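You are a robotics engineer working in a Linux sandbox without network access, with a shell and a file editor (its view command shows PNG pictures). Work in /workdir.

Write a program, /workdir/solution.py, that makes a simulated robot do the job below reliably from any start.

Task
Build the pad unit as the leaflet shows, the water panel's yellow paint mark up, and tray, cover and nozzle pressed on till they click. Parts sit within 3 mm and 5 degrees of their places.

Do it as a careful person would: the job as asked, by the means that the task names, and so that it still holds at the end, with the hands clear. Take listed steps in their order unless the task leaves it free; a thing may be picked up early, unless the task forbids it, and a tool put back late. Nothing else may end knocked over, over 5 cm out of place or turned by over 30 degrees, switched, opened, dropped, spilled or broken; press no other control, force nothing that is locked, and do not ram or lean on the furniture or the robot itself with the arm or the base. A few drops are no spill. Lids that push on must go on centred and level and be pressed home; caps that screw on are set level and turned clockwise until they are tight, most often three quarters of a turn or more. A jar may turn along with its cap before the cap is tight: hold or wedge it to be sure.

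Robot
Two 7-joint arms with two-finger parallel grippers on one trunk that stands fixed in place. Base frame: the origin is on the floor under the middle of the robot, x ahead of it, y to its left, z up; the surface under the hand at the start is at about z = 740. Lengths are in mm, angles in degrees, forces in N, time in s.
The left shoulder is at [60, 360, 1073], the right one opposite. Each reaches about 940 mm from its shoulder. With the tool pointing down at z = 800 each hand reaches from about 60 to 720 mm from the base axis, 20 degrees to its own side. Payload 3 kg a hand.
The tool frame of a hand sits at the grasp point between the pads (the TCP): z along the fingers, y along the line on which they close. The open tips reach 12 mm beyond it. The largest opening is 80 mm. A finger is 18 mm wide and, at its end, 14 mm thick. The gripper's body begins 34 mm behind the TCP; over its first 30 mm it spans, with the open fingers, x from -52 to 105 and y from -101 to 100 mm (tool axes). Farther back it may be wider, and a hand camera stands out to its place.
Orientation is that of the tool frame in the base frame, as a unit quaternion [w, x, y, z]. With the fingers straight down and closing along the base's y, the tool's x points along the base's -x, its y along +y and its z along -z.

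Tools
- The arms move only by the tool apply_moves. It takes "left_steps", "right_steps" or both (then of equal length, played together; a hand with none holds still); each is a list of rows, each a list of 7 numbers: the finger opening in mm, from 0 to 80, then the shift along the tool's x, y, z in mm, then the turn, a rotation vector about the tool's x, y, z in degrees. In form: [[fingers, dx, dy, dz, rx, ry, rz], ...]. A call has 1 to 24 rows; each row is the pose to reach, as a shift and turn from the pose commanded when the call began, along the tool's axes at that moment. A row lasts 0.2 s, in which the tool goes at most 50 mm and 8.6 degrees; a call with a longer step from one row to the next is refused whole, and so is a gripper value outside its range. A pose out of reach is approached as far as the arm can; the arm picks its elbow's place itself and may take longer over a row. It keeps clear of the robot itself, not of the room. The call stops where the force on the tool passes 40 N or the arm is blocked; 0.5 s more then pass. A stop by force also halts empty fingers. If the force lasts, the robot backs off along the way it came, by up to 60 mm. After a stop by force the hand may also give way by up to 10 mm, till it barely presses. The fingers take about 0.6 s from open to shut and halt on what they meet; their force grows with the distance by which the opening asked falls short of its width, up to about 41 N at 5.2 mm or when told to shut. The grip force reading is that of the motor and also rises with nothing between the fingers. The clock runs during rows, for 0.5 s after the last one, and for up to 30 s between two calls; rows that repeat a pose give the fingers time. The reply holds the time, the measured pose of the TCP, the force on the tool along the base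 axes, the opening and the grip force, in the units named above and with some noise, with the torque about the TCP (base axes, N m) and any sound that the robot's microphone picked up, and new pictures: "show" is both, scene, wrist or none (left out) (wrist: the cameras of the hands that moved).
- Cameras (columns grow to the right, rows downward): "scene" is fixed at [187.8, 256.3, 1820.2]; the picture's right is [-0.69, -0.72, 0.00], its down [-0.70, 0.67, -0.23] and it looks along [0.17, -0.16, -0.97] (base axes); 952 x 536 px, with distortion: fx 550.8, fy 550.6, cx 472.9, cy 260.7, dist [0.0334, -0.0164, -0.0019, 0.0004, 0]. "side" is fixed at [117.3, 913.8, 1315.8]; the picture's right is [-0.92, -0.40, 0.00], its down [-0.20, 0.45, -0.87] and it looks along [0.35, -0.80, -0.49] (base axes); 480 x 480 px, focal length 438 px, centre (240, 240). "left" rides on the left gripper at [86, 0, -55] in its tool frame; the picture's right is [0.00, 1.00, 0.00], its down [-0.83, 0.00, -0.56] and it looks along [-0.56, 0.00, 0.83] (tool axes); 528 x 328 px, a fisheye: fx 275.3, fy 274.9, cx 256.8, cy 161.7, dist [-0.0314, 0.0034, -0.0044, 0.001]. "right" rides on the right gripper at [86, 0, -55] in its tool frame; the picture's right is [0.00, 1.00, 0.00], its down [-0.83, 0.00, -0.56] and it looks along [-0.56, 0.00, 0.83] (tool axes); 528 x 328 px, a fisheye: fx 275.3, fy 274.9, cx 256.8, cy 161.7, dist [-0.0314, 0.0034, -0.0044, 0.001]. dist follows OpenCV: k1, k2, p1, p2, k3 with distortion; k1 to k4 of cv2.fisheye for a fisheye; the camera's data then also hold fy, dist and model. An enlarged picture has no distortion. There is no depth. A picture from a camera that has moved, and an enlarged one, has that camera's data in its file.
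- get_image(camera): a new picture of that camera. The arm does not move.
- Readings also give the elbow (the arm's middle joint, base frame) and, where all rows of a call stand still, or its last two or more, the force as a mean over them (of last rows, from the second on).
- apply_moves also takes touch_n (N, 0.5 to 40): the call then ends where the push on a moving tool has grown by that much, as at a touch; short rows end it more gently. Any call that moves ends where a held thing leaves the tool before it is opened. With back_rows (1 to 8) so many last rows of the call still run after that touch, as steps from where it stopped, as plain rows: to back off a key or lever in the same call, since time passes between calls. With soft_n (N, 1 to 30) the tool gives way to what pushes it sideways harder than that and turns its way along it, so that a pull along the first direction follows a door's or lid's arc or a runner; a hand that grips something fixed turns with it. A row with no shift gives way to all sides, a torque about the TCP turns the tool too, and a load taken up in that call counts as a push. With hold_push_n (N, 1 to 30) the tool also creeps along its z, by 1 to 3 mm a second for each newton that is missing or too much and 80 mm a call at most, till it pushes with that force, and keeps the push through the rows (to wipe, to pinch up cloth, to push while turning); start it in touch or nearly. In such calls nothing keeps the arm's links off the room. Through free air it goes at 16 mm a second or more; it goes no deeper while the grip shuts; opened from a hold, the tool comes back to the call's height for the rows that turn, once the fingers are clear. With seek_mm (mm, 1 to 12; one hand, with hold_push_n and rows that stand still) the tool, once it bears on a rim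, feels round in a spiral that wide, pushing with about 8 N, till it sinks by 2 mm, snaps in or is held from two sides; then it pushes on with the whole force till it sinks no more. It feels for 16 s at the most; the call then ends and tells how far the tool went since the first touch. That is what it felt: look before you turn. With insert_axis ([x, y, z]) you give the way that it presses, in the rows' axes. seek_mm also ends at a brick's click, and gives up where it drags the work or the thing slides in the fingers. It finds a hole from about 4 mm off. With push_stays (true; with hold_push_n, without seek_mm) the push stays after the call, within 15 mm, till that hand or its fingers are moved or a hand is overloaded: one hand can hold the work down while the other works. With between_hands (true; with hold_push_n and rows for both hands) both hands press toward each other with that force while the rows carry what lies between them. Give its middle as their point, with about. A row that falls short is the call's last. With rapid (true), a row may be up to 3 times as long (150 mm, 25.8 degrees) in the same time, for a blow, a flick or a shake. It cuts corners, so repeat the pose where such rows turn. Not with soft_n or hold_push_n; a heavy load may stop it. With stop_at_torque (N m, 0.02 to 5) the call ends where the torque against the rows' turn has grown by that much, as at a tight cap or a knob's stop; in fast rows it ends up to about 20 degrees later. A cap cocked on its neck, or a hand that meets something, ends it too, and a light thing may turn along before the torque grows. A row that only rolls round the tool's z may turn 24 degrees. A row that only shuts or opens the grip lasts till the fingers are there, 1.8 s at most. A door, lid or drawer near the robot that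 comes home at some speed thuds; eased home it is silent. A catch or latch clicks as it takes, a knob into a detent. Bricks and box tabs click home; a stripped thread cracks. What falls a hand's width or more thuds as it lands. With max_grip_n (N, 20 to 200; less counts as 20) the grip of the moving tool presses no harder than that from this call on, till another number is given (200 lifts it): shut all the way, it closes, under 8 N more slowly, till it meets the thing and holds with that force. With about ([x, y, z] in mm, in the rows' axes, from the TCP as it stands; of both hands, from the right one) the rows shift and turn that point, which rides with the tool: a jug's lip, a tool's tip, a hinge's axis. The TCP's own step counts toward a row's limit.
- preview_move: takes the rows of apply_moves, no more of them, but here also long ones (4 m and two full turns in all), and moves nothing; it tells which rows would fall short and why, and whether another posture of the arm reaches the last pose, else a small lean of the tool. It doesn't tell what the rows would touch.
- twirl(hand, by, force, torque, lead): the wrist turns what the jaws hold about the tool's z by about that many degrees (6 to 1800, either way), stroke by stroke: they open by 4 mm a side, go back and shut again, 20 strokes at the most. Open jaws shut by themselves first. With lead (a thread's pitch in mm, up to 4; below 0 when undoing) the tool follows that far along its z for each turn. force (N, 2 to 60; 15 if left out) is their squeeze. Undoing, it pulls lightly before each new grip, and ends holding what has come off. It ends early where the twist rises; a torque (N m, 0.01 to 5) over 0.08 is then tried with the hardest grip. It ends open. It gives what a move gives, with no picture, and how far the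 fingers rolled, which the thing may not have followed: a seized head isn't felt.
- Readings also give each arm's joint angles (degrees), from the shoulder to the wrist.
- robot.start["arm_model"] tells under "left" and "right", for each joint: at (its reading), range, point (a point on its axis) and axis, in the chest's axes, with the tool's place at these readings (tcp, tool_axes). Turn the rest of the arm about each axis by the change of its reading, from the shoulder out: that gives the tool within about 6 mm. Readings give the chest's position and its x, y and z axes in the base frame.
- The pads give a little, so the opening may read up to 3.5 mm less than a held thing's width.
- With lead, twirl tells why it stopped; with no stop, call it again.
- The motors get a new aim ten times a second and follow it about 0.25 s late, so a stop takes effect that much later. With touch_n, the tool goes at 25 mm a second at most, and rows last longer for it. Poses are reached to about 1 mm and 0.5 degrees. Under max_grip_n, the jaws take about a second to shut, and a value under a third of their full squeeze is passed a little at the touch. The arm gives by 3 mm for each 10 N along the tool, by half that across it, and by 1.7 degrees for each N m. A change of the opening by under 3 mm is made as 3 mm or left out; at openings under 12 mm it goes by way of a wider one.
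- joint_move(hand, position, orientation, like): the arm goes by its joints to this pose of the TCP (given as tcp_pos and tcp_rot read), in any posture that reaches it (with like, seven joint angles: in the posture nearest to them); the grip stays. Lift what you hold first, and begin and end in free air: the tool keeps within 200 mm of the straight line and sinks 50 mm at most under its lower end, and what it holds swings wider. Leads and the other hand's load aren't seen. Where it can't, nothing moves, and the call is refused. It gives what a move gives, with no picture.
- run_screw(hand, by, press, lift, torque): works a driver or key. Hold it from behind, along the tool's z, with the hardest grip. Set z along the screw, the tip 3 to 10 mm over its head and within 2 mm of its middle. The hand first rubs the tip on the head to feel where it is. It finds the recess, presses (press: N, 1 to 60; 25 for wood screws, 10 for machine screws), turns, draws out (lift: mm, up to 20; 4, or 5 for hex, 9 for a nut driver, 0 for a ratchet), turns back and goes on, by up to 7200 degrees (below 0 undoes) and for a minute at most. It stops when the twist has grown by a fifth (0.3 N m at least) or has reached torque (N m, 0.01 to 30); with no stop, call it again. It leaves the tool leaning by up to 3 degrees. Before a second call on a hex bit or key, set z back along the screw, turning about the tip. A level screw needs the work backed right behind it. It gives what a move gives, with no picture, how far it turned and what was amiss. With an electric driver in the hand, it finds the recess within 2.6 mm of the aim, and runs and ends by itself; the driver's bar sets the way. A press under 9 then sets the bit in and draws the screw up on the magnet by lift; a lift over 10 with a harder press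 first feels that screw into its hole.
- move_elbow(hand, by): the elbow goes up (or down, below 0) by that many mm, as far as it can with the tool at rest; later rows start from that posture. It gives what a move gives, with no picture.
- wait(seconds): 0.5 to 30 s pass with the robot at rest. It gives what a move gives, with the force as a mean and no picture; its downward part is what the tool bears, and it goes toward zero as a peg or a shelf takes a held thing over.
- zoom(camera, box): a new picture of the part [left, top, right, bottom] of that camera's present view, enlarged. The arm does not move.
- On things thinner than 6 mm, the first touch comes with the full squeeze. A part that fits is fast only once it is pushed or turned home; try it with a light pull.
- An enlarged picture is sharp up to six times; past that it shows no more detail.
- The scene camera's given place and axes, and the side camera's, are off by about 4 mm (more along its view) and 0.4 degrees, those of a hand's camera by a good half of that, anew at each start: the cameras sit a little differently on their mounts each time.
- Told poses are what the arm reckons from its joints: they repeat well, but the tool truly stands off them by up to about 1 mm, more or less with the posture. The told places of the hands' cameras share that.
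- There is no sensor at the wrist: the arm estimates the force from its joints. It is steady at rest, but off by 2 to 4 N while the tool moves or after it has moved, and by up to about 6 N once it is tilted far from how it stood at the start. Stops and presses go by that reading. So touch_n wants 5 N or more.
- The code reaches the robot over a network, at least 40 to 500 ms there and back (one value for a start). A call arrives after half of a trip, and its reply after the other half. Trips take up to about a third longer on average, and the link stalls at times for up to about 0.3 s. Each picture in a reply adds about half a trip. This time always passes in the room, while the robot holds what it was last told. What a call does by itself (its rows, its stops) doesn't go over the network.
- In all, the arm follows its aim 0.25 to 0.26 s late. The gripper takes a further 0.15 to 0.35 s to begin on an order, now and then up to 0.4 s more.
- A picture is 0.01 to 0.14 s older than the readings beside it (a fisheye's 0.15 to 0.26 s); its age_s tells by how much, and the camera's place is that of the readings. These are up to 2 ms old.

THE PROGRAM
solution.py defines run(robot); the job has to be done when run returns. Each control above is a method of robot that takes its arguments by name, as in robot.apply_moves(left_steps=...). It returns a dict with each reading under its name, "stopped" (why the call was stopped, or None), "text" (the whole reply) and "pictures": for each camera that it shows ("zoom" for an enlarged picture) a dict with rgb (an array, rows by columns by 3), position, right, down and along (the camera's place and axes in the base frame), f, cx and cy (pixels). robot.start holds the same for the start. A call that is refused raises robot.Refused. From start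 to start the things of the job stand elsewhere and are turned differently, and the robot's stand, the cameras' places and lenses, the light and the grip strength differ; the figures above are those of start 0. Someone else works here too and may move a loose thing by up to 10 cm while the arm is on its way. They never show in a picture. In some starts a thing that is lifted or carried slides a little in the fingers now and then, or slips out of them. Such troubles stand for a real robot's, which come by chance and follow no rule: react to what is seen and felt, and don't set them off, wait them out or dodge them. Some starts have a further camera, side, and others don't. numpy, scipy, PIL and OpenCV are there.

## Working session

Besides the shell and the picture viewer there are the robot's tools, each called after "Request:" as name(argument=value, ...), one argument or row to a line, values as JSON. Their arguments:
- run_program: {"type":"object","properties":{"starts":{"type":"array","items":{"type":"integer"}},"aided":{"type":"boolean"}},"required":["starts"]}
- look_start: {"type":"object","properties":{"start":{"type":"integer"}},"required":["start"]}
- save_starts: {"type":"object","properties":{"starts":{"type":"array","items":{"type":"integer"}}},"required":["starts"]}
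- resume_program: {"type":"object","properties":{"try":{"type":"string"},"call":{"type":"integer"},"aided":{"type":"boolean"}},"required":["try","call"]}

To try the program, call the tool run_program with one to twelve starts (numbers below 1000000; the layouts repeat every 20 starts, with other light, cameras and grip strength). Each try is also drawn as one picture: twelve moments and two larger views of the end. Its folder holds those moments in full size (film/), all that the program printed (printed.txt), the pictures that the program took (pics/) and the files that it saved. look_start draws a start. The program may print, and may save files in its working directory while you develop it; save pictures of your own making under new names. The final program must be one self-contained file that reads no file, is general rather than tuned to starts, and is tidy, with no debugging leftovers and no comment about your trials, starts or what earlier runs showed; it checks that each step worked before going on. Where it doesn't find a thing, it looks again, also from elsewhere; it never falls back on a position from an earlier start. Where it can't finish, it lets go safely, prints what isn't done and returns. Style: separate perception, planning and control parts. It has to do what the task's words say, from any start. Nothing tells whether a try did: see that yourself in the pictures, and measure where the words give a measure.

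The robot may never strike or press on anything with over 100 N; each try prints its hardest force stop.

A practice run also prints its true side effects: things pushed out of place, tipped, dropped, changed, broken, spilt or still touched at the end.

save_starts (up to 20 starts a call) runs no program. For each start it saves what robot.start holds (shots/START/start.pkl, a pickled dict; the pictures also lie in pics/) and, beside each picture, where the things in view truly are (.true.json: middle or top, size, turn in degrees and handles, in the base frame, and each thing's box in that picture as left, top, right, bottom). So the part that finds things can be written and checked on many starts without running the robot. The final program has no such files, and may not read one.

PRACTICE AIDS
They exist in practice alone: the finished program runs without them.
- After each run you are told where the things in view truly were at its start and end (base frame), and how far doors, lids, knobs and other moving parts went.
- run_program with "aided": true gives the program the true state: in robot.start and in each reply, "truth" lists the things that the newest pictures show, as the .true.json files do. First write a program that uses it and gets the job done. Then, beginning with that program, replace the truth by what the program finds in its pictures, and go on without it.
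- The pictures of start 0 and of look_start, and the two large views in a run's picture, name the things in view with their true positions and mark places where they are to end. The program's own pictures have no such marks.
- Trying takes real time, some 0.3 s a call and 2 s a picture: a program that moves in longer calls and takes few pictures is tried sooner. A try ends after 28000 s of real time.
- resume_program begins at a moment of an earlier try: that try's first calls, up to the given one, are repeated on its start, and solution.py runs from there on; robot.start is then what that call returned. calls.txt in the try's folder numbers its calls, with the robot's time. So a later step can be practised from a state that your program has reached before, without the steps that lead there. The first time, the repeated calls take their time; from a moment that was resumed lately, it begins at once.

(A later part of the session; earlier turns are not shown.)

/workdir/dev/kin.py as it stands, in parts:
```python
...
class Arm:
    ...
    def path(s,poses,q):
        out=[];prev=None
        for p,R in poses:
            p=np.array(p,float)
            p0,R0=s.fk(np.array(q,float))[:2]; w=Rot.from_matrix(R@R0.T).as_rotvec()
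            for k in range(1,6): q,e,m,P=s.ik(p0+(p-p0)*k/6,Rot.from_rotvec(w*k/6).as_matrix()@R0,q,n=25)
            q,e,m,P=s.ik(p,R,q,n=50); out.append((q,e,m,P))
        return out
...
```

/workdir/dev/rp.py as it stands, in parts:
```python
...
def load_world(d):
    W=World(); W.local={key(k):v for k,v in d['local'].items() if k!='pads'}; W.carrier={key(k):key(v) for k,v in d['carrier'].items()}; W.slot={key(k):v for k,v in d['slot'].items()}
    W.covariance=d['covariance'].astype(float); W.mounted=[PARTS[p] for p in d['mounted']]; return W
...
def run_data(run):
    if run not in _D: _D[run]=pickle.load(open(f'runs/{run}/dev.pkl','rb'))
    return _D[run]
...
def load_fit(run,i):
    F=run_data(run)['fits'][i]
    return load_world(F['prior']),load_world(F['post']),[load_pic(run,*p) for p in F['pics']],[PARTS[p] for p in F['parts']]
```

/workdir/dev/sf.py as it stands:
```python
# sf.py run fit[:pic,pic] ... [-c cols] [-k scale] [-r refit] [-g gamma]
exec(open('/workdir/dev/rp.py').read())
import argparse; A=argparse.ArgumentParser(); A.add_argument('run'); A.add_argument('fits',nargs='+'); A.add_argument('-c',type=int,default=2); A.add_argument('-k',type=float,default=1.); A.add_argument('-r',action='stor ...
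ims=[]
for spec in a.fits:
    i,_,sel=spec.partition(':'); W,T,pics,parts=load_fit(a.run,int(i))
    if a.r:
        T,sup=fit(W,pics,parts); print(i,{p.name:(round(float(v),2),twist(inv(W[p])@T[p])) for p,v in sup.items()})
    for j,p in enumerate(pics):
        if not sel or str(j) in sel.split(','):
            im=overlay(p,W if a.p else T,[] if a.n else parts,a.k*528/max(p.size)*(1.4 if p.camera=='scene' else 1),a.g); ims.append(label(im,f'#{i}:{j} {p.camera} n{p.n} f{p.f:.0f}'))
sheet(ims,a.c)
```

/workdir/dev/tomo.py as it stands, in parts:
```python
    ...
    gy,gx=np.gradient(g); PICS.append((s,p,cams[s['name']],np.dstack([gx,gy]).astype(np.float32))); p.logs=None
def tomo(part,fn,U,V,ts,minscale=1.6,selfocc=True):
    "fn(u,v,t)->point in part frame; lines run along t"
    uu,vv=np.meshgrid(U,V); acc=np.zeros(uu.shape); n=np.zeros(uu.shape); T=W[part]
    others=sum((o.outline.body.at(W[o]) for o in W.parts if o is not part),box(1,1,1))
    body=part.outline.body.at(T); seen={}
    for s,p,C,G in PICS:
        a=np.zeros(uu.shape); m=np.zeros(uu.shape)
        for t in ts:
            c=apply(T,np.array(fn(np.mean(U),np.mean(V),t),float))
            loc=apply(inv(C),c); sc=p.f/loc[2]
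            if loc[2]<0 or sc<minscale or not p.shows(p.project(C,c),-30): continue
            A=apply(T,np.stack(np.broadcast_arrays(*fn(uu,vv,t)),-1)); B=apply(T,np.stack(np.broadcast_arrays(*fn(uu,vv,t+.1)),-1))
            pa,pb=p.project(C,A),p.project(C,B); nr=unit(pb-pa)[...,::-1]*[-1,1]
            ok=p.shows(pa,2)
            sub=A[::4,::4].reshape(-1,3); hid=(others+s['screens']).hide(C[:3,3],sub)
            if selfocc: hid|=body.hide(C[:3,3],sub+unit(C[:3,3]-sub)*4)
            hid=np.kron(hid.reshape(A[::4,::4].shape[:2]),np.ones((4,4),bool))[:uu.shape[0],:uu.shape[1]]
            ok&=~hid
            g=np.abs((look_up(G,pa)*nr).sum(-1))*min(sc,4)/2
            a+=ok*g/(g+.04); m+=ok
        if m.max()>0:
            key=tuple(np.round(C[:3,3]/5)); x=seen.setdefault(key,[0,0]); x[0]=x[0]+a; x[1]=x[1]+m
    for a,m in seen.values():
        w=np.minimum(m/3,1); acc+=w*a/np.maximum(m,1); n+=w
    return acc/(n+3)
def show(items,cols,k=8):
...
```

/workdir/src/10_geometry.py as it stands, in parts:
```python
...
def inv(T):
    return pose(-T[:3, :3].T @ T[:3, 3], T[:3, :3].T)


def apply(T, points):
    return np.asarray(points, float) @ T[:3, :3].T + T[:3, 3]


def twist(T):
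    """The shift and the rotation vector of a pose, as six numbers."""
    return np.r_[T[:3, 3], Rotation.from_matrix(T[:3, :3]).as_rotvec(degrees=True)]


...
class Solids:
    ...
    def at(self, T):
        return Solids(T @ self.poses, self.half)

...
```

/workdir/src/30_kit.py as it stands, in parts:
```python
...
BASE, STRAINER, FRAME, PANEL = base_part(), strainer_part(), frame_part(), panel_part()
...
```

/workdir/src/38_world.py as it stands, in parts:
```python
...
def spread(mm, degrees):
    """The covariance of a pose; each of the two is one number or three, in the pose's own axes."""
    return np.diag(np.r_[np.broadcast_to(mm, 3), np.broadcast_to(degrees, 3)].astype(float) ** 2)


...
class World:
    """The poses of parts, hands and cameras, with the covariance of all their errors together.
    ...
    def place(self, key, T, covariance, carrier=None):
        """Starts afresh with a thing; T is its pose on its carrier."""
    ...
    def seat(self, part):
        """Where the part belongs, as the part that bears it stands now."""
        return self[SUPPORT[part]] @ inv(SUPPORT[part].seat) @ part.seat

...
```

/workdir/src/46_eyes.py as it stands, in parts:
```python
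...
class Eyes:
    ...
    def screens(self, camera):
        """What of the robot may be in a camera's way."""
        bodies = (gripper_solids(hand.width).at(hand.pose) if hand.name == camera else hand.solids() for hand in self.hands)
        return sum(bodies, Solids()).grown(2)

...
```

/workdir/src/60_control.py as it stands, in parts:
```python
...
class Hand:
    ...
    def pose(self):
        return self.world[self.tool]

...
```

```bash
cd /workdir && export OMP_NUM_THREADS=1 && python - <<'E'
exec(open('/workdir/dev/rp.py').read())
D=run_data('023_start20')
for i,F in enumerate(D['fits']):
    if F['tag']=='tour':
        W=load_world(F['post']); cam=F['pics'][0][1]
        print(i,cam,len(F['pics']),F['support'],np.round(apply(inv(W[BASE]),W[cam][:3,3])),twist(W[BASE]), twist(W.local[FRAME]))
E
```

```text
62 left 1 {'base': 0.0} [148.  -3. 359.] [489.17  85.55 752.64   0.04   0.01   0.14] [ 0.  0. 46.  0.  0.  0.]
63 left 4 {'base': np.float64(0.7673463883594596)} [ 22. -66. 416.] [489.49  85.28 752.75   0.04   0.01   0.12] [ 0.  0. 46.  0.  0.  0.]
64 left 4 {'base': np.float64(0.6148331119191419)} [-116. -145.  302.] [489.71  85.05 752.71   0.04  -0.03   0.06] [ 0.  0. 46.  0.  0.  0.]
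65 left 4 {'base': np.float64(0.6469890917835657)} [-157.   49.  356.] [489.45  84.95 752.74   0.03  -0.01   0.06] [ 0.  0. 46.  0.  0.  0.]
66 left 5 {'base': np.float64(0.7918839849735096)} [-11. 105. 455.] [489.64  85.   752.84   0.03  -0.02   0.06] [ 0.  0. 46.  0.  0.  0.]
67 left 2 {'base': 0.0} [ 38. 274. 302.] [489.64  85.   752.84   0.03  -0.02   0.06] [ 0.  0. 46.  0.  0.  0.]
68 left 4 {'base': np.float64(0.6451714790907568)} [-129. -170.  219.] [489.54  84.79 752.84   0.01  -0.01   0.05] [ 0.  0. 46.  0.  0.  0.]
69 left 5 {'base': np.float64(0.6515993218001644)} [-179.  -17.  297.] [489.48  84.79 752.84   0.02  -0.     0.05] [ 0.  0. 46.  0.  0.  0.]
70 left 4 {'base': np.float64(0.6276544220010052)} [-178.  114.  298.] [489.45  84.89 752.84   0.01   0.     0.05] [ 0.  0. 46.  0.  0.  0.]
71 left 4 {'base': np.float64(0.7293976434100963)} [-73. 176. 242.] [489.51  85.02 752.84  -0.    -0.01   0.04] [ 0.  0. 46.  0.  0.  0.]
72 left 5 {'base': np.float64(0.8249961507121506)} [-39. 267. 119.] [489.49  85.14 752.8    0.     0.01   0.03] [ 0.  0. 46.  0.  0.  0.]
73 left 5 {'base': np.float64(0.6821955711493433)} [ 42. 303. 217.] [489.54  85.2  752.78  -0.     0.01   0.02] [ 0.  0. 46.  0.  0.  0.]
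74 right 2 {'base': np.float64(0.7863738568238317)} [ 60.  55. 422.] [489.61  85.24 752.79  -0.01   0.01   0.03] [ 0.  0. 46.  0.  0.  0.]
75 right 2 {'base': np.float64(0.7627481972213934)} [-132.   62.  300.] [489.59  85.22 752.77  -0.     0.01   0.03] [ 0.  0. 46.  0.  0.  0.]
76 right 4 {'base': np.float64(0.7211471272067147)} [-121.  -49.  422.] [489.55  85.17 752.82  -0.    -0.     0.02] [ 0.  0. 46.  0.  0.  0.]
77 right 6 {'base': np.float64(0.6227707488077792)} [-178. -198.  301.] [489.54  85.11 752.78  -0.     0.01   0.02] [ 0.  0. 46.  0.  0.  0.]
78 right 5 {'base': np.float64(0.8061067080689206)} [  29. -212.  464.] [489.59  85.1  752.84   0.     0.01   0.03] [ 0.  0. 46.  0.  0.  0.]
79 right 2 {'base': 0.0} [ 153. -105.  359.] [489.59  85.1  752.84   0.     0.01   0.03] [ 0.  0. 46.  0.  0.  0.]
80 right 4 {'base': np.float64(0.6370743411031428)} [-201.  118.  222.] [489.57  85.14 752.82   0.01   0.     0.02] [ 0.  0. 46.  0.  0.  0.]
81 right 4 {'base': np.float64(0.5980348727939792)} [-195.  -50.  302.] [489.54  85.1  752.85   0.     0.01   0.02] [ 0.  0. 46.  0.  0.  0.]
82 right 4 {'base': np.float64(0.6357236155461355)} [-189. -119.  187.] [489.52  85.05 752.85  -0.01   0.01   0.02] [ 0.  0. 46.  0.  0.  0.]
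83 right 6 {'base': np.float64(0.6805372898334991)} [-227. -239.  134.] [489.54  84.99 752.81  -0.     0.02   0.03] [ 0.  0. 46.  0.  0.  0.]
84 right 4 {'base': np.float64(0.703422479339462)} [ -75. -178.  249.] [489.57  84.97 752.82  -0.     0.     0.02] [ 0.  0. 46.  0.  0.  0.]
```

```bash
cd /workdir && export OMP_NUM_THREADS=1 && python dev/sf.py 023_start20 64 68 72 -c 3 -k 1.1 -n -g 0.5
```

```text
(no output)
```

View /workdir/v/m.png

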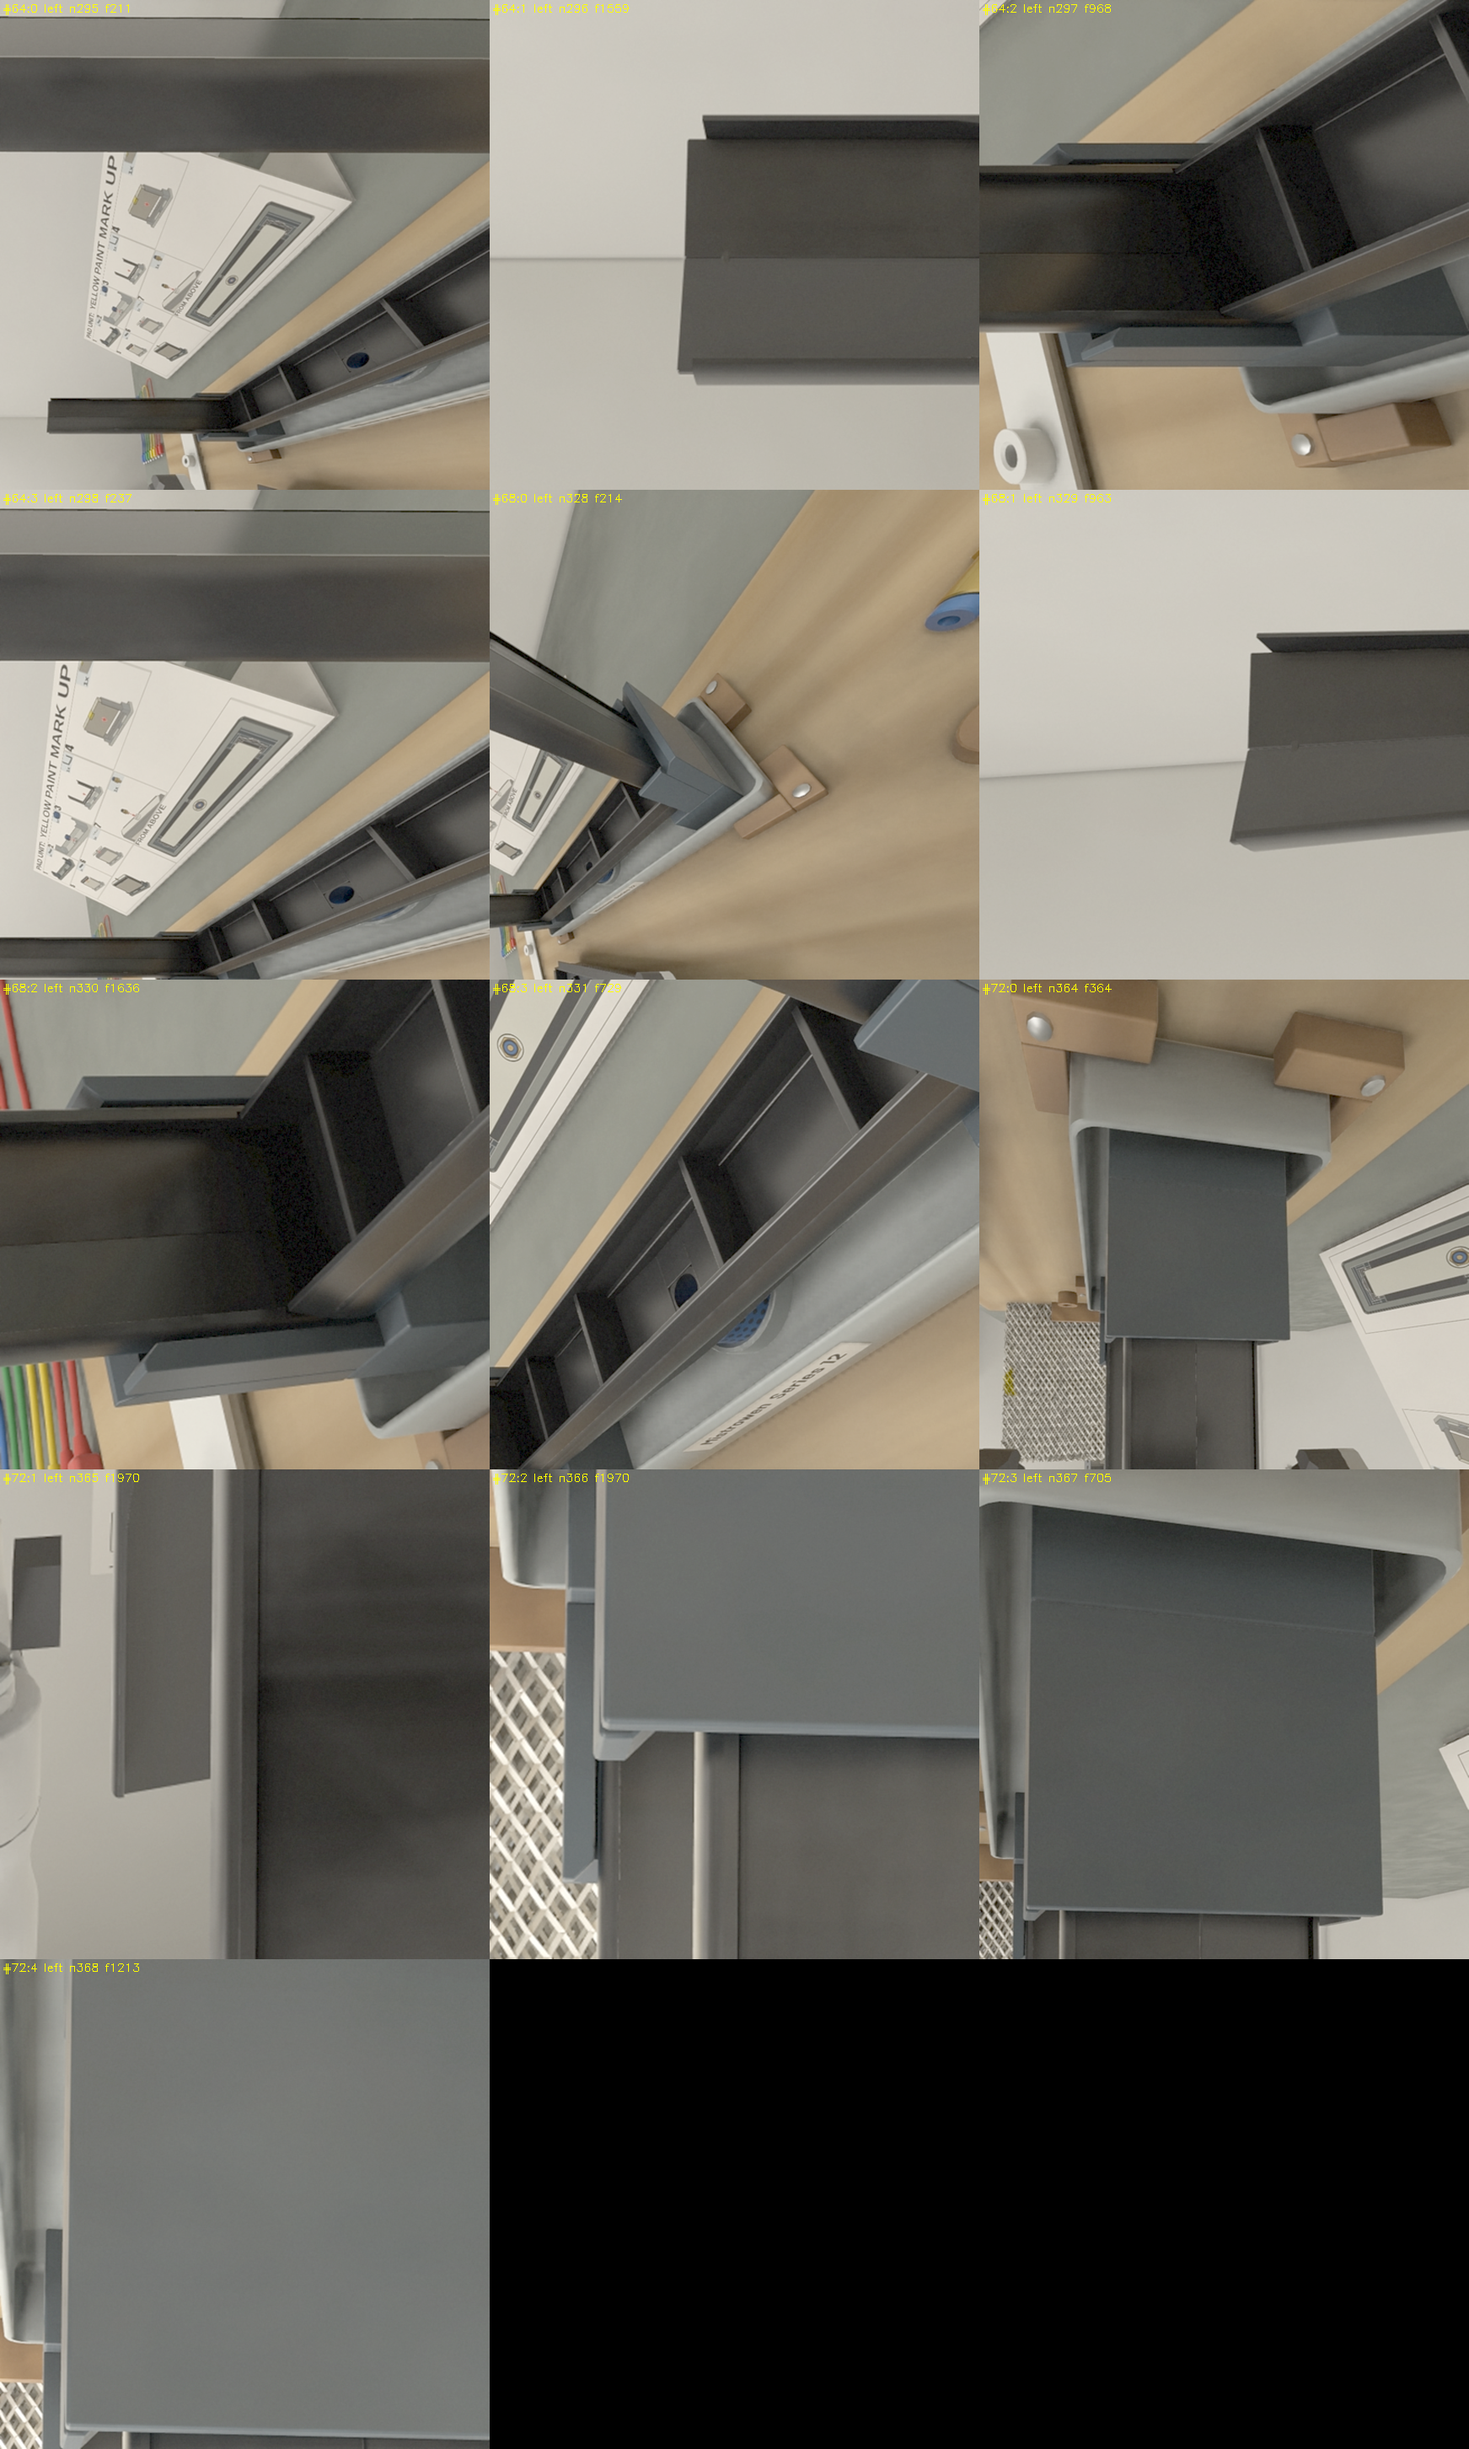

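```bash
cd /workdir && export OMP_NUM_THREADS=1 && python - <<'E'
s=open('dev/tomo.py').read()
head='''exec(open('/workdir/dev/rp.py').read())
RUN='023_start20'
PICS=[]
POSTS=pickle.load(open('/tmp/tour_posts.pkl','rb')) if os.path.exists('/tmp/tour_posts.pkl') else {}
W=World(); W.place(BASE,pose(),spread(0,0)); W.place(FRAME,FRAME.seat@POSTS.get('frame',pose()),spread(0,0))
for i,F in enumerate(run_data(RUN)['fits']):
    if F['tag']!='tour': continue
    _,T,pics,_=load_fit(RUN,i); B=inv(T[BASE])
    for p in pics:
        g=cv2.GaussianBlur(p.logs,(0,0),1.0).mean(2); gy,gx=np.gradient(g); p.logs=None
        PICS.append((dict(screens=p.screens.at(B)),p,POSTS.get(i,B@T[p.camera]),np.dstack([gx,gy]).astype(np.float32)))
'''
open('dev/tomo2.py','w').write(head+s[s.index('def tomo('):])
E
cat > /tmp/t1.py <<'E'
exec(open('/workdir/dev/tomo2.py').read())
show([('leg+ hi',FRAME,az,(-34,34),(114,142),np.arange(180,280,8)),
('leg- hi',FRAME,az,(-34,34),(-142,-114),np.arange(180,280,8)),
('leg+ lo',FRAME,az,(-34,34),(114,142),np.arange(70,170,8)),
('leg- lo',FRAME,az,(-34,34),(-142,-114),np.arange(70,170,8)),
],2,10)
E
time python /tmp/t1.py
```

```text
leg+ hi [(27.5, 122.5, 0.67), (-27.0, 135.0, 0.58), (-29.25, 129.5, 0.56), (-27.75, 123.75, 0.55), (28.5, 135.0, 0.53), (26.75, 137.25, 0.52), (-25.75, 122.25, 0.51), (26.25, 131.75, 0.48), (-25.75, 131.5, 0.44), (-24.25, 140.0, 0.44), (22.25, 115.0, 0.42), (-27.0, 119.5, 0.41)]
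leg- hi [(28.75, -123.5, 0.63), (-28.0, -122.5, 0.56), (-27.75, -133.0, 0.55), (-26.75, -134.5, 0.54), (29.0, -131.0, 0.5), (28.0, -133.5, 0.5), (26.0, -134.5, 0.47), (-32.5, -124.25, 0.45), (2.0, -141.75, 0.45), (24.75, -134.5, 0.42), (-31.5, -126.5, 0.41), (26.0, -130.0, 0.41), (29.0, -117.75, 0.4), (10.75, -115.25, 0.4)]
leg+ lo [(24.25, 122.0, 0.7), (27.5, 122.25, 0.7), (-28.0, 133.0, 0.62), (-28.0, 122.75, 0.54), (28.5, 133.0, 0.51), (28.75, 127.25, 0.5), (-24.25, 122.25, 0.5), (24.5, 118.25, 0.48), (26.25, 134.25, 0.46), (28.75, 131.0, 0.45), (26.0, 132.0, 0.45), (-32.25, 119.5, 0.43)]
leg- lo [(28.25, -123.5, 0.64), (24.25, -121.75, 0.63), (-26.75, -122.0, 0.57), (-26.5, -134.5, 0.56), (-28.25, -133.0, 0.55), (26.25, -134.5, 0.54), (-24.5, -121.5, 0.53), (28.25, -133.25, 0.52), (29.0, -130.75, 0.51), (24.5, -134.75, 0.5), (27.0, -131.5, 0.47), (18.5, -135.5, 0.47), (-1.0, -136.5, 0.44), (-33.0, -124.5, 0.43)]
real	0m10.010s
user	0m8.218s
sys	0m1.661s
```

View /workdir/v/m.png

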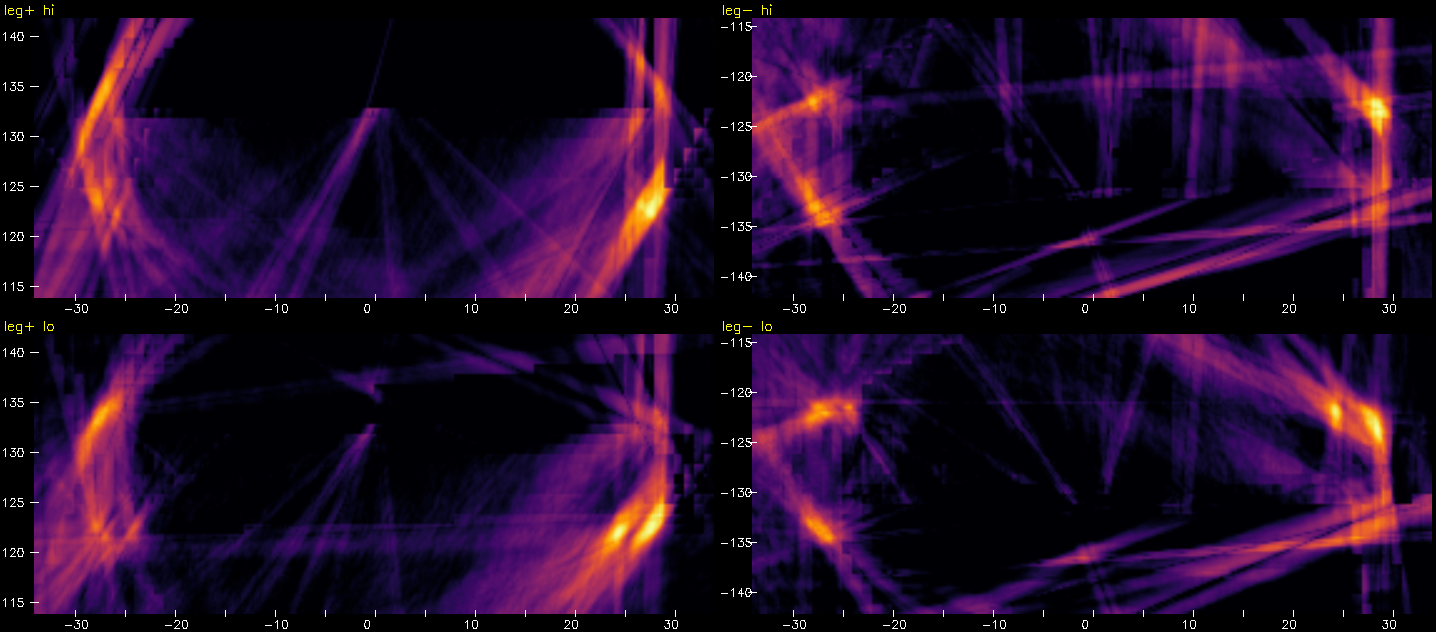

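```bash
cd /workdir && export OMP_NUM_THREADS=1 && cat > /tmp/t1.py <<'E'
exec(open('/workdir/dev/tomo2.py').read())
show([('trough xz mid',FRAME,ay,(-34,34),(-22,30),np.arange(-30,31,6)),
('trough xz ends',FRAME,ay,(-34,34),(-22,30),np.r_[np.arange(-100,-60,6),np.arange(60,100,6)]),
('ribs yz+',FRAME,ax_,(0,70),(-15,30),np.arange(-16,17,4)),
('ribs yz+',FRAME,ax_,(70,140),(-15,30),np.arange(-16,17,4)),
('ribs yz-',FRAME,ax_,(-70,0),(-15,30),np.arange(-16,17,4)),
('ribs yz-',FRAME,ax_,(-140,-70),(-15,30),np.arange(-16,17,4)),
],2,10)
E
time python /tmp/t1.py; cp v/m.png v/a.png;  python dev/sf.py 023_start20 63:1,2 65:1,2 66:1,2,3 67 76:1 77:1,2 78:1,2 79 -c 4 -k .8 -n -g 0.5
```

```text
trough xz mid [(23.5, 22.0, 0.74), (23.25, 0.0, 0.67), (23.5, 1.75, 0.66), (25.75, 21.5, 0.65), (-23.5, 22.75, 0.64), (-24.25, 20.75, 0.62), (-27.0, -0.75, 0.6), (28.25, -3.75, 0.59), (27.75, 18.0, 0.58), (-25.0, -8.25, 0.52), (-24.0, -3.5, 0.5), (28.75, 7.25, 0.5), (-23.25, -10.75, 0.49), (18.25, 5.75, 0.49)]
trough xz ends [(23.5, 22.0, 0.76), (25.75, 21.75, 0.66), (25.75, 20.5, 0.65), (-23.5, 22.0, 0.65), (-25.0, 22.75, 0.64), (-24.25, 20.25, 0.64), (28.25, 20.0, 0.6), (23.5, 1.5, 0.59), (23.5, -0.25, 0.59), (28.25, -4.0, 0.57), (29.0, 7.5, 0.54), (-28.0, 0.75, 0.54), (-28.0, 2.0, 0.54), (-28.75, 4.0, 0.53)]
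ribs yz+ [(38.75, 16.75, 0.67), (41.25, 17.0, 0.66), (38.25, -2.0, 0.45), (40.5, 10.0, 0.44), (36.0, 0.0, 0.4), (36.75, 2.75, 0.39), (43.25, 0.5, 0.39), (35.25, 19.0, 0.37), (34.0, 0.75, 0.37), (31.0, 23.0, 0.36), (35.25, 9.0, 0.36), (44.75, 2.0, 0.36), (33.25, 21.0, 0.36), (36.5, 5.25, 0.36)]
ribs yz+ [(96.0, 16.75, 0.64), (93.5, 16.5, 0.64), (93.75, 0.5, 0.51), (95.5, 0.0, 0.45), (96.0, 12.0, 0.45), (88.75, 21.0, 0.41), (101.75, 13.0, 0.4), (103.75, 9.75, 0.4), (107.5, 2.25, 0.39), (98.25, 7.25, 0.39), (108.5, 7.5, 0.38), (106.25, 9.25, 0.37), (107.0, 5.5, 0.37), (88.5, 5.75, 0.36)]
ribs yz- [(-41.0, 16.5, 0.66), (-38.25, 16.75, 0.64), (-41.25, 20.75, 0.45), (-41.0, 10.0, 0.42), (-38.0, -1.0, 0.39), (-43.25, 0.25, 0.39), (-36.75, 20.5, 0.38), (-44.25, -1.75, 0.36), (-44.5, 24.75, 0.35), (-35.0, 7.5, 0.35), (-34.5, 8.75, 0.35), (-45.5, 26.25, 0.34), (-38.25, 8.0, 0.34), (-40.5, 2.0, 0.34)]
ribs yz- [(-93.25, 16.75, 0.68), (-95.75, 16.75, 0.64), (-94.25, 13.75, 0.56), (-93.5, 1.0, 0.52), (-107.25, 4.0, 0.46), (-90.75, 5.5, 0.45), (-107.75, 1.0, 0.45), (-108.75, -0.5, 0.44), (-106.25, 6.5, 0.42), (-105.25, 8.5, 0.42), (-103.5, 9.25, 0.41), (-103.5, 11.5, 0.41), (-97.0, 7.5, 0.41), (-92.25, 22.0, 0.4)]
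real	0m35.141s
user	0m27.904s
sys	0m7.027s
```

View /workdir/v/a.png

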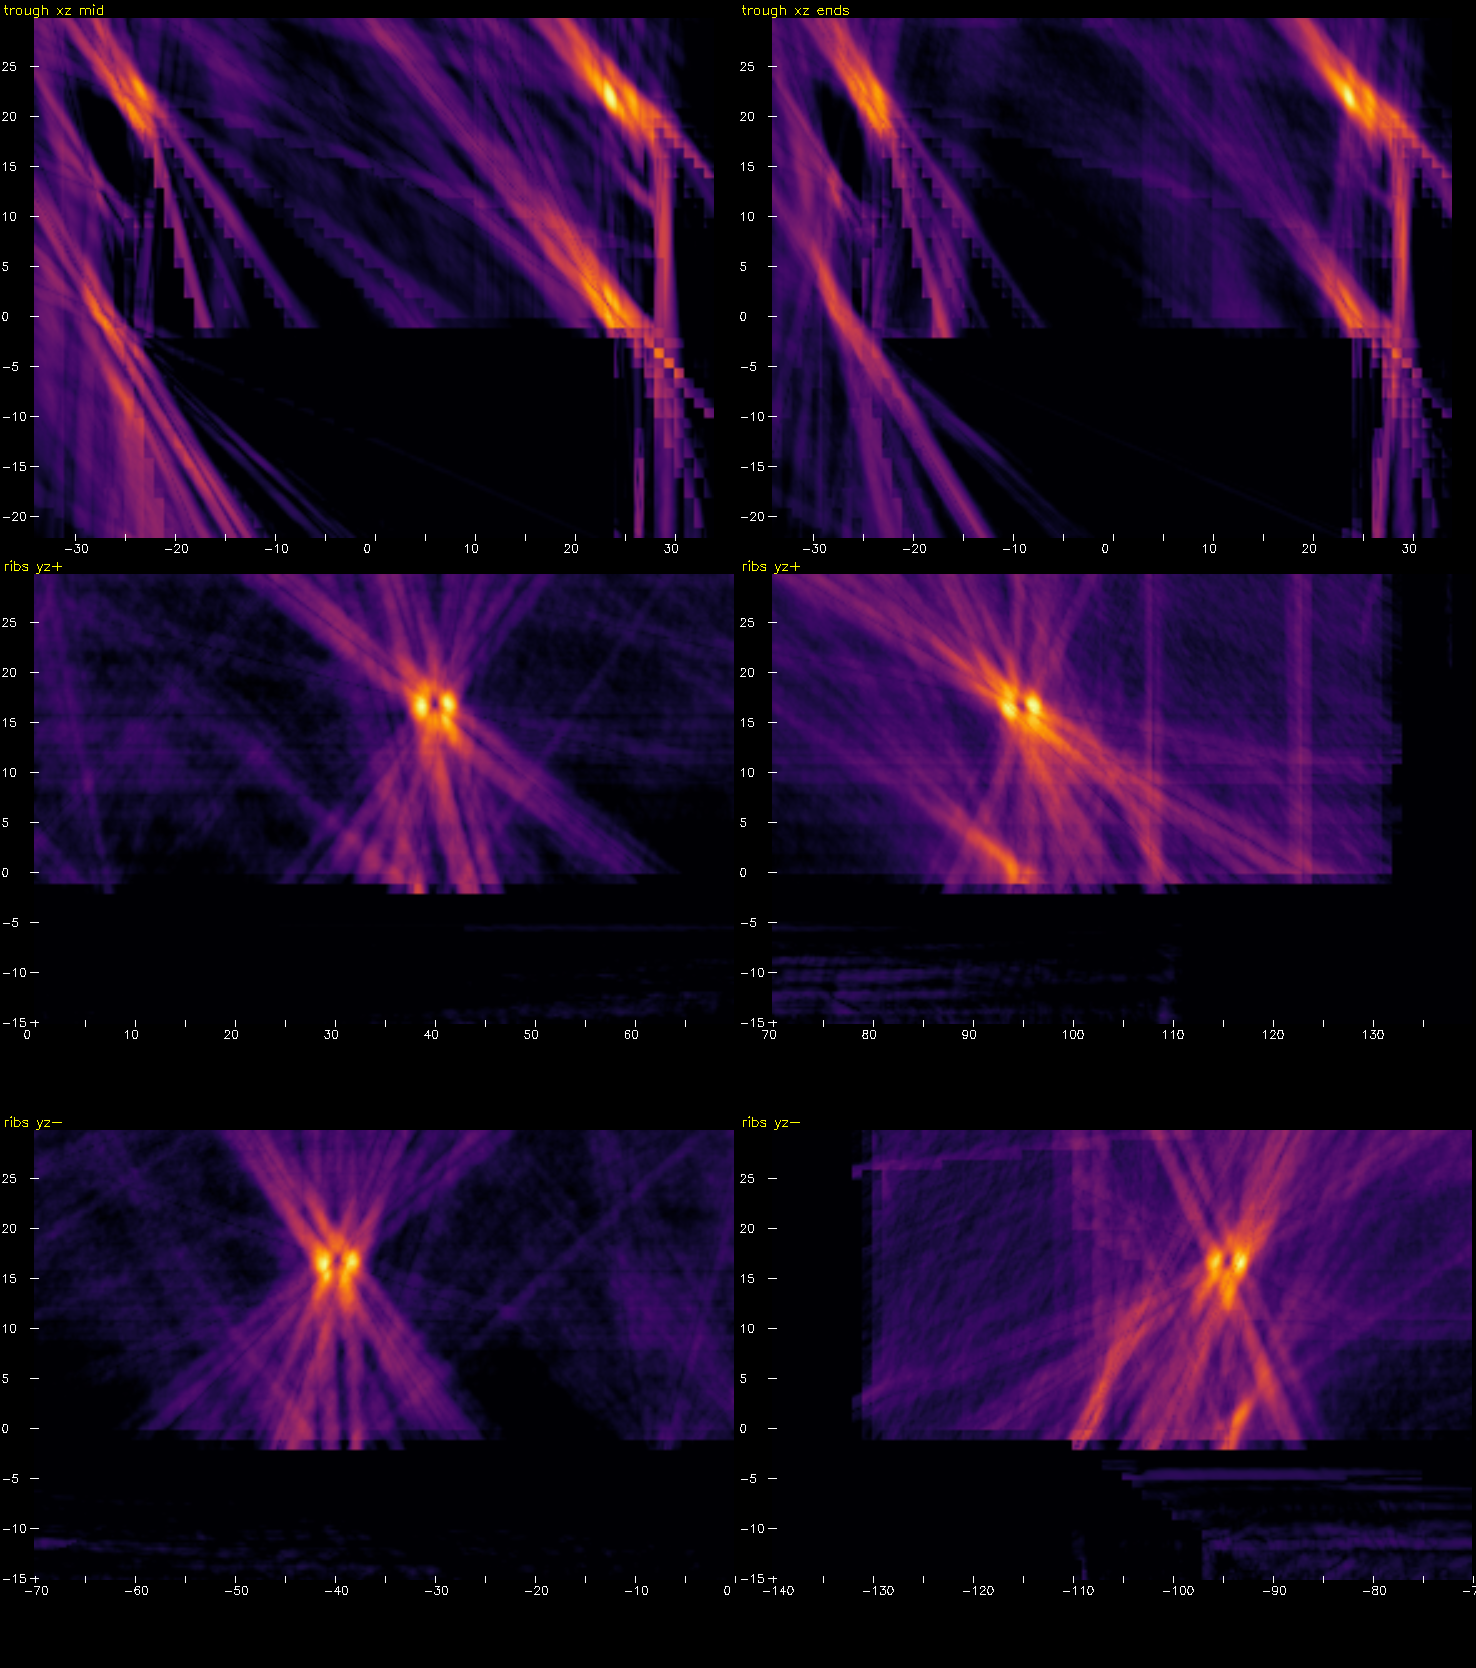

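View /workdir/v/m.png

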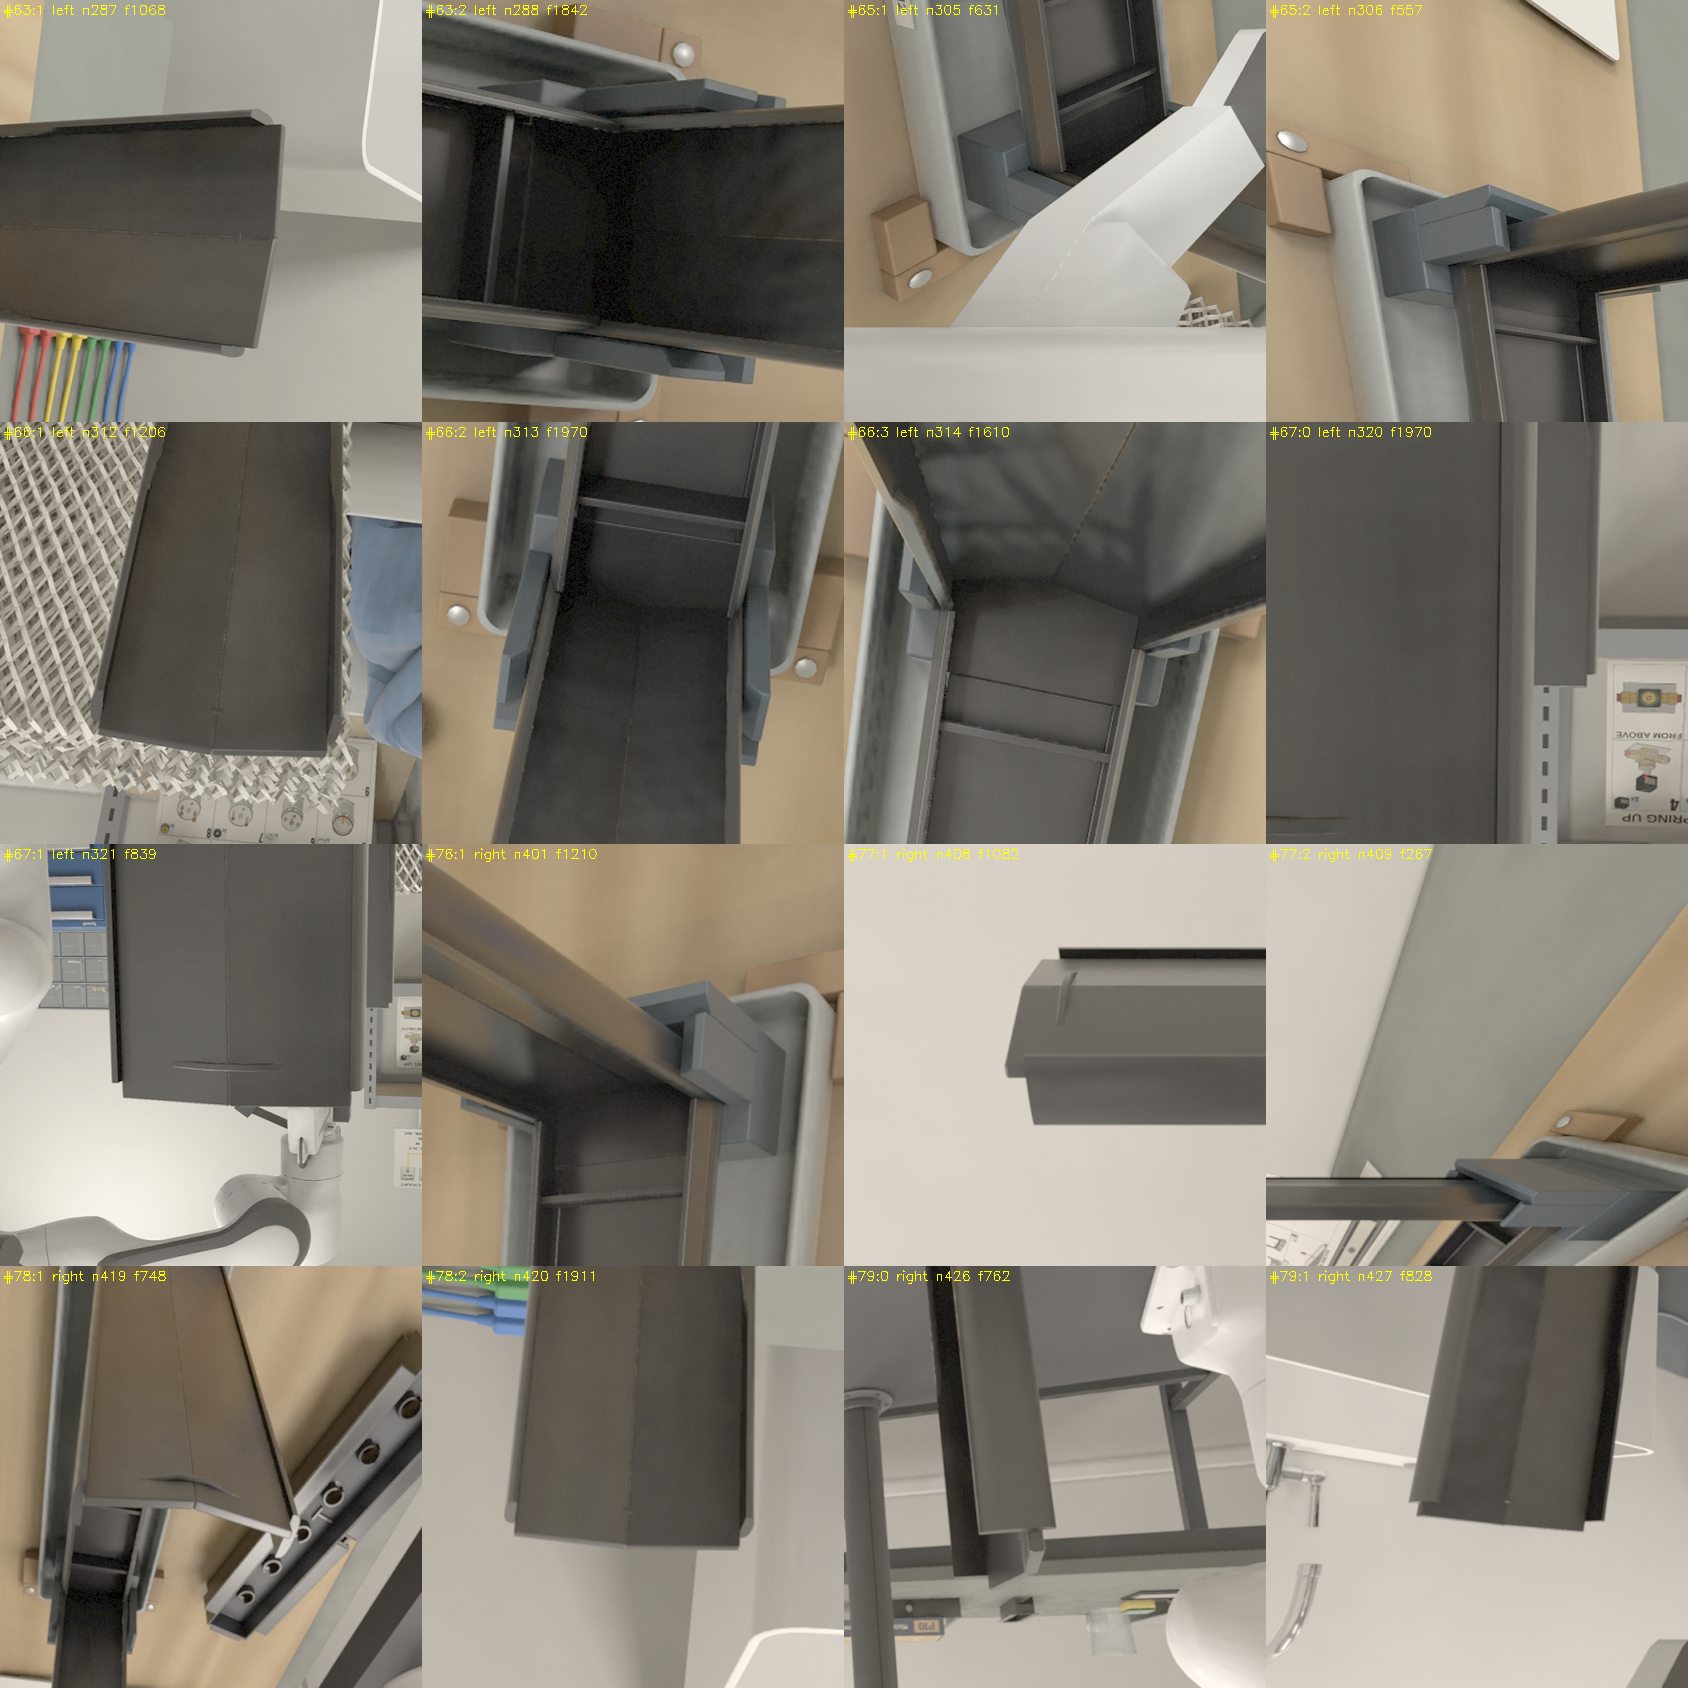

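```bash
cd /workdir && export OMP_NUM_THREADS=1 && cat > /tmp/t1.py <<'E'
exec(open('/workdir/dev/tomo2.py').read())
web=lambda sx,sy:(lambda u,v,t:(sx*t,sy*(u-.22*t),v))
fl=lambda sx,sy:(lambda u,v,t:(sx*u,sy*t,v))
k=dict(selfocc=False,minscale=1.)
show([(f'web {sx}{sy}',FRAME,web(sx,sy),(125,145),(275,298),np.arange(3,22,3),k) for sx in(-1,1) for sy in(-1,1)]+
[(f'fl {sx}{sy}',FRAME,fl(sx,sy),(18,38),(275,298),np.arange(123,133,1.5),k) for sx in(-1,1) for sy in(-1,1)],4,14)
E
time python /tmp/t1.py
```

```text
web -1-1 [(135.75, 289.75, 0.48), (131.5, 290.75, 0.29)]
web -11 [(134.5, 289.0, 0.64)]
web 1-1 [(135.0, 289.0, 0.51), (128.5, 292.25, 0.29)]
web 11 [(134.75, 289.25, 0.66)]
fl -1-1 [(28.5, 285.25, 0.51), (26.0, 285.75, 0.45), (25.75, 289.0, 0.37), (28.5, 278.5, 0.34), (28.25, 276.0, 0.34)]
fl -11 [(28.0, 285.5, 0.52), (26.0, 284.75, 0.43), (25.25, 289.0, 0.43), (18.5, 289.0, 0.43), (20.25, 289.0, 0.42), (22.25, 289.0, 0.4)]
fl 1-1 [(28.75, 285.5, 0.51), (26.0, 285.25, 0.48), (28.75, 283.0, 0.42), (28.75, 278.25, 0.38), (28.75, 275.0, 0.37), (33.75, 286.75, 0.37), (35.5, 287.25, 0.37), (31.5, 286.5, 0.36)]
fl 11 [(26.0, 285.25, 0.61), (28.0, 286.0, 0.54), (28.5, 275.75, 0.42), (28.25, 277.25, 0.4), (20.25, 289.25, 0.37), (22.25, 289.25, 0.36), (26.25, 289.5, 0.36)]
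real	0m4.228s
user	0m4.042s
sys	0m0.160s
```

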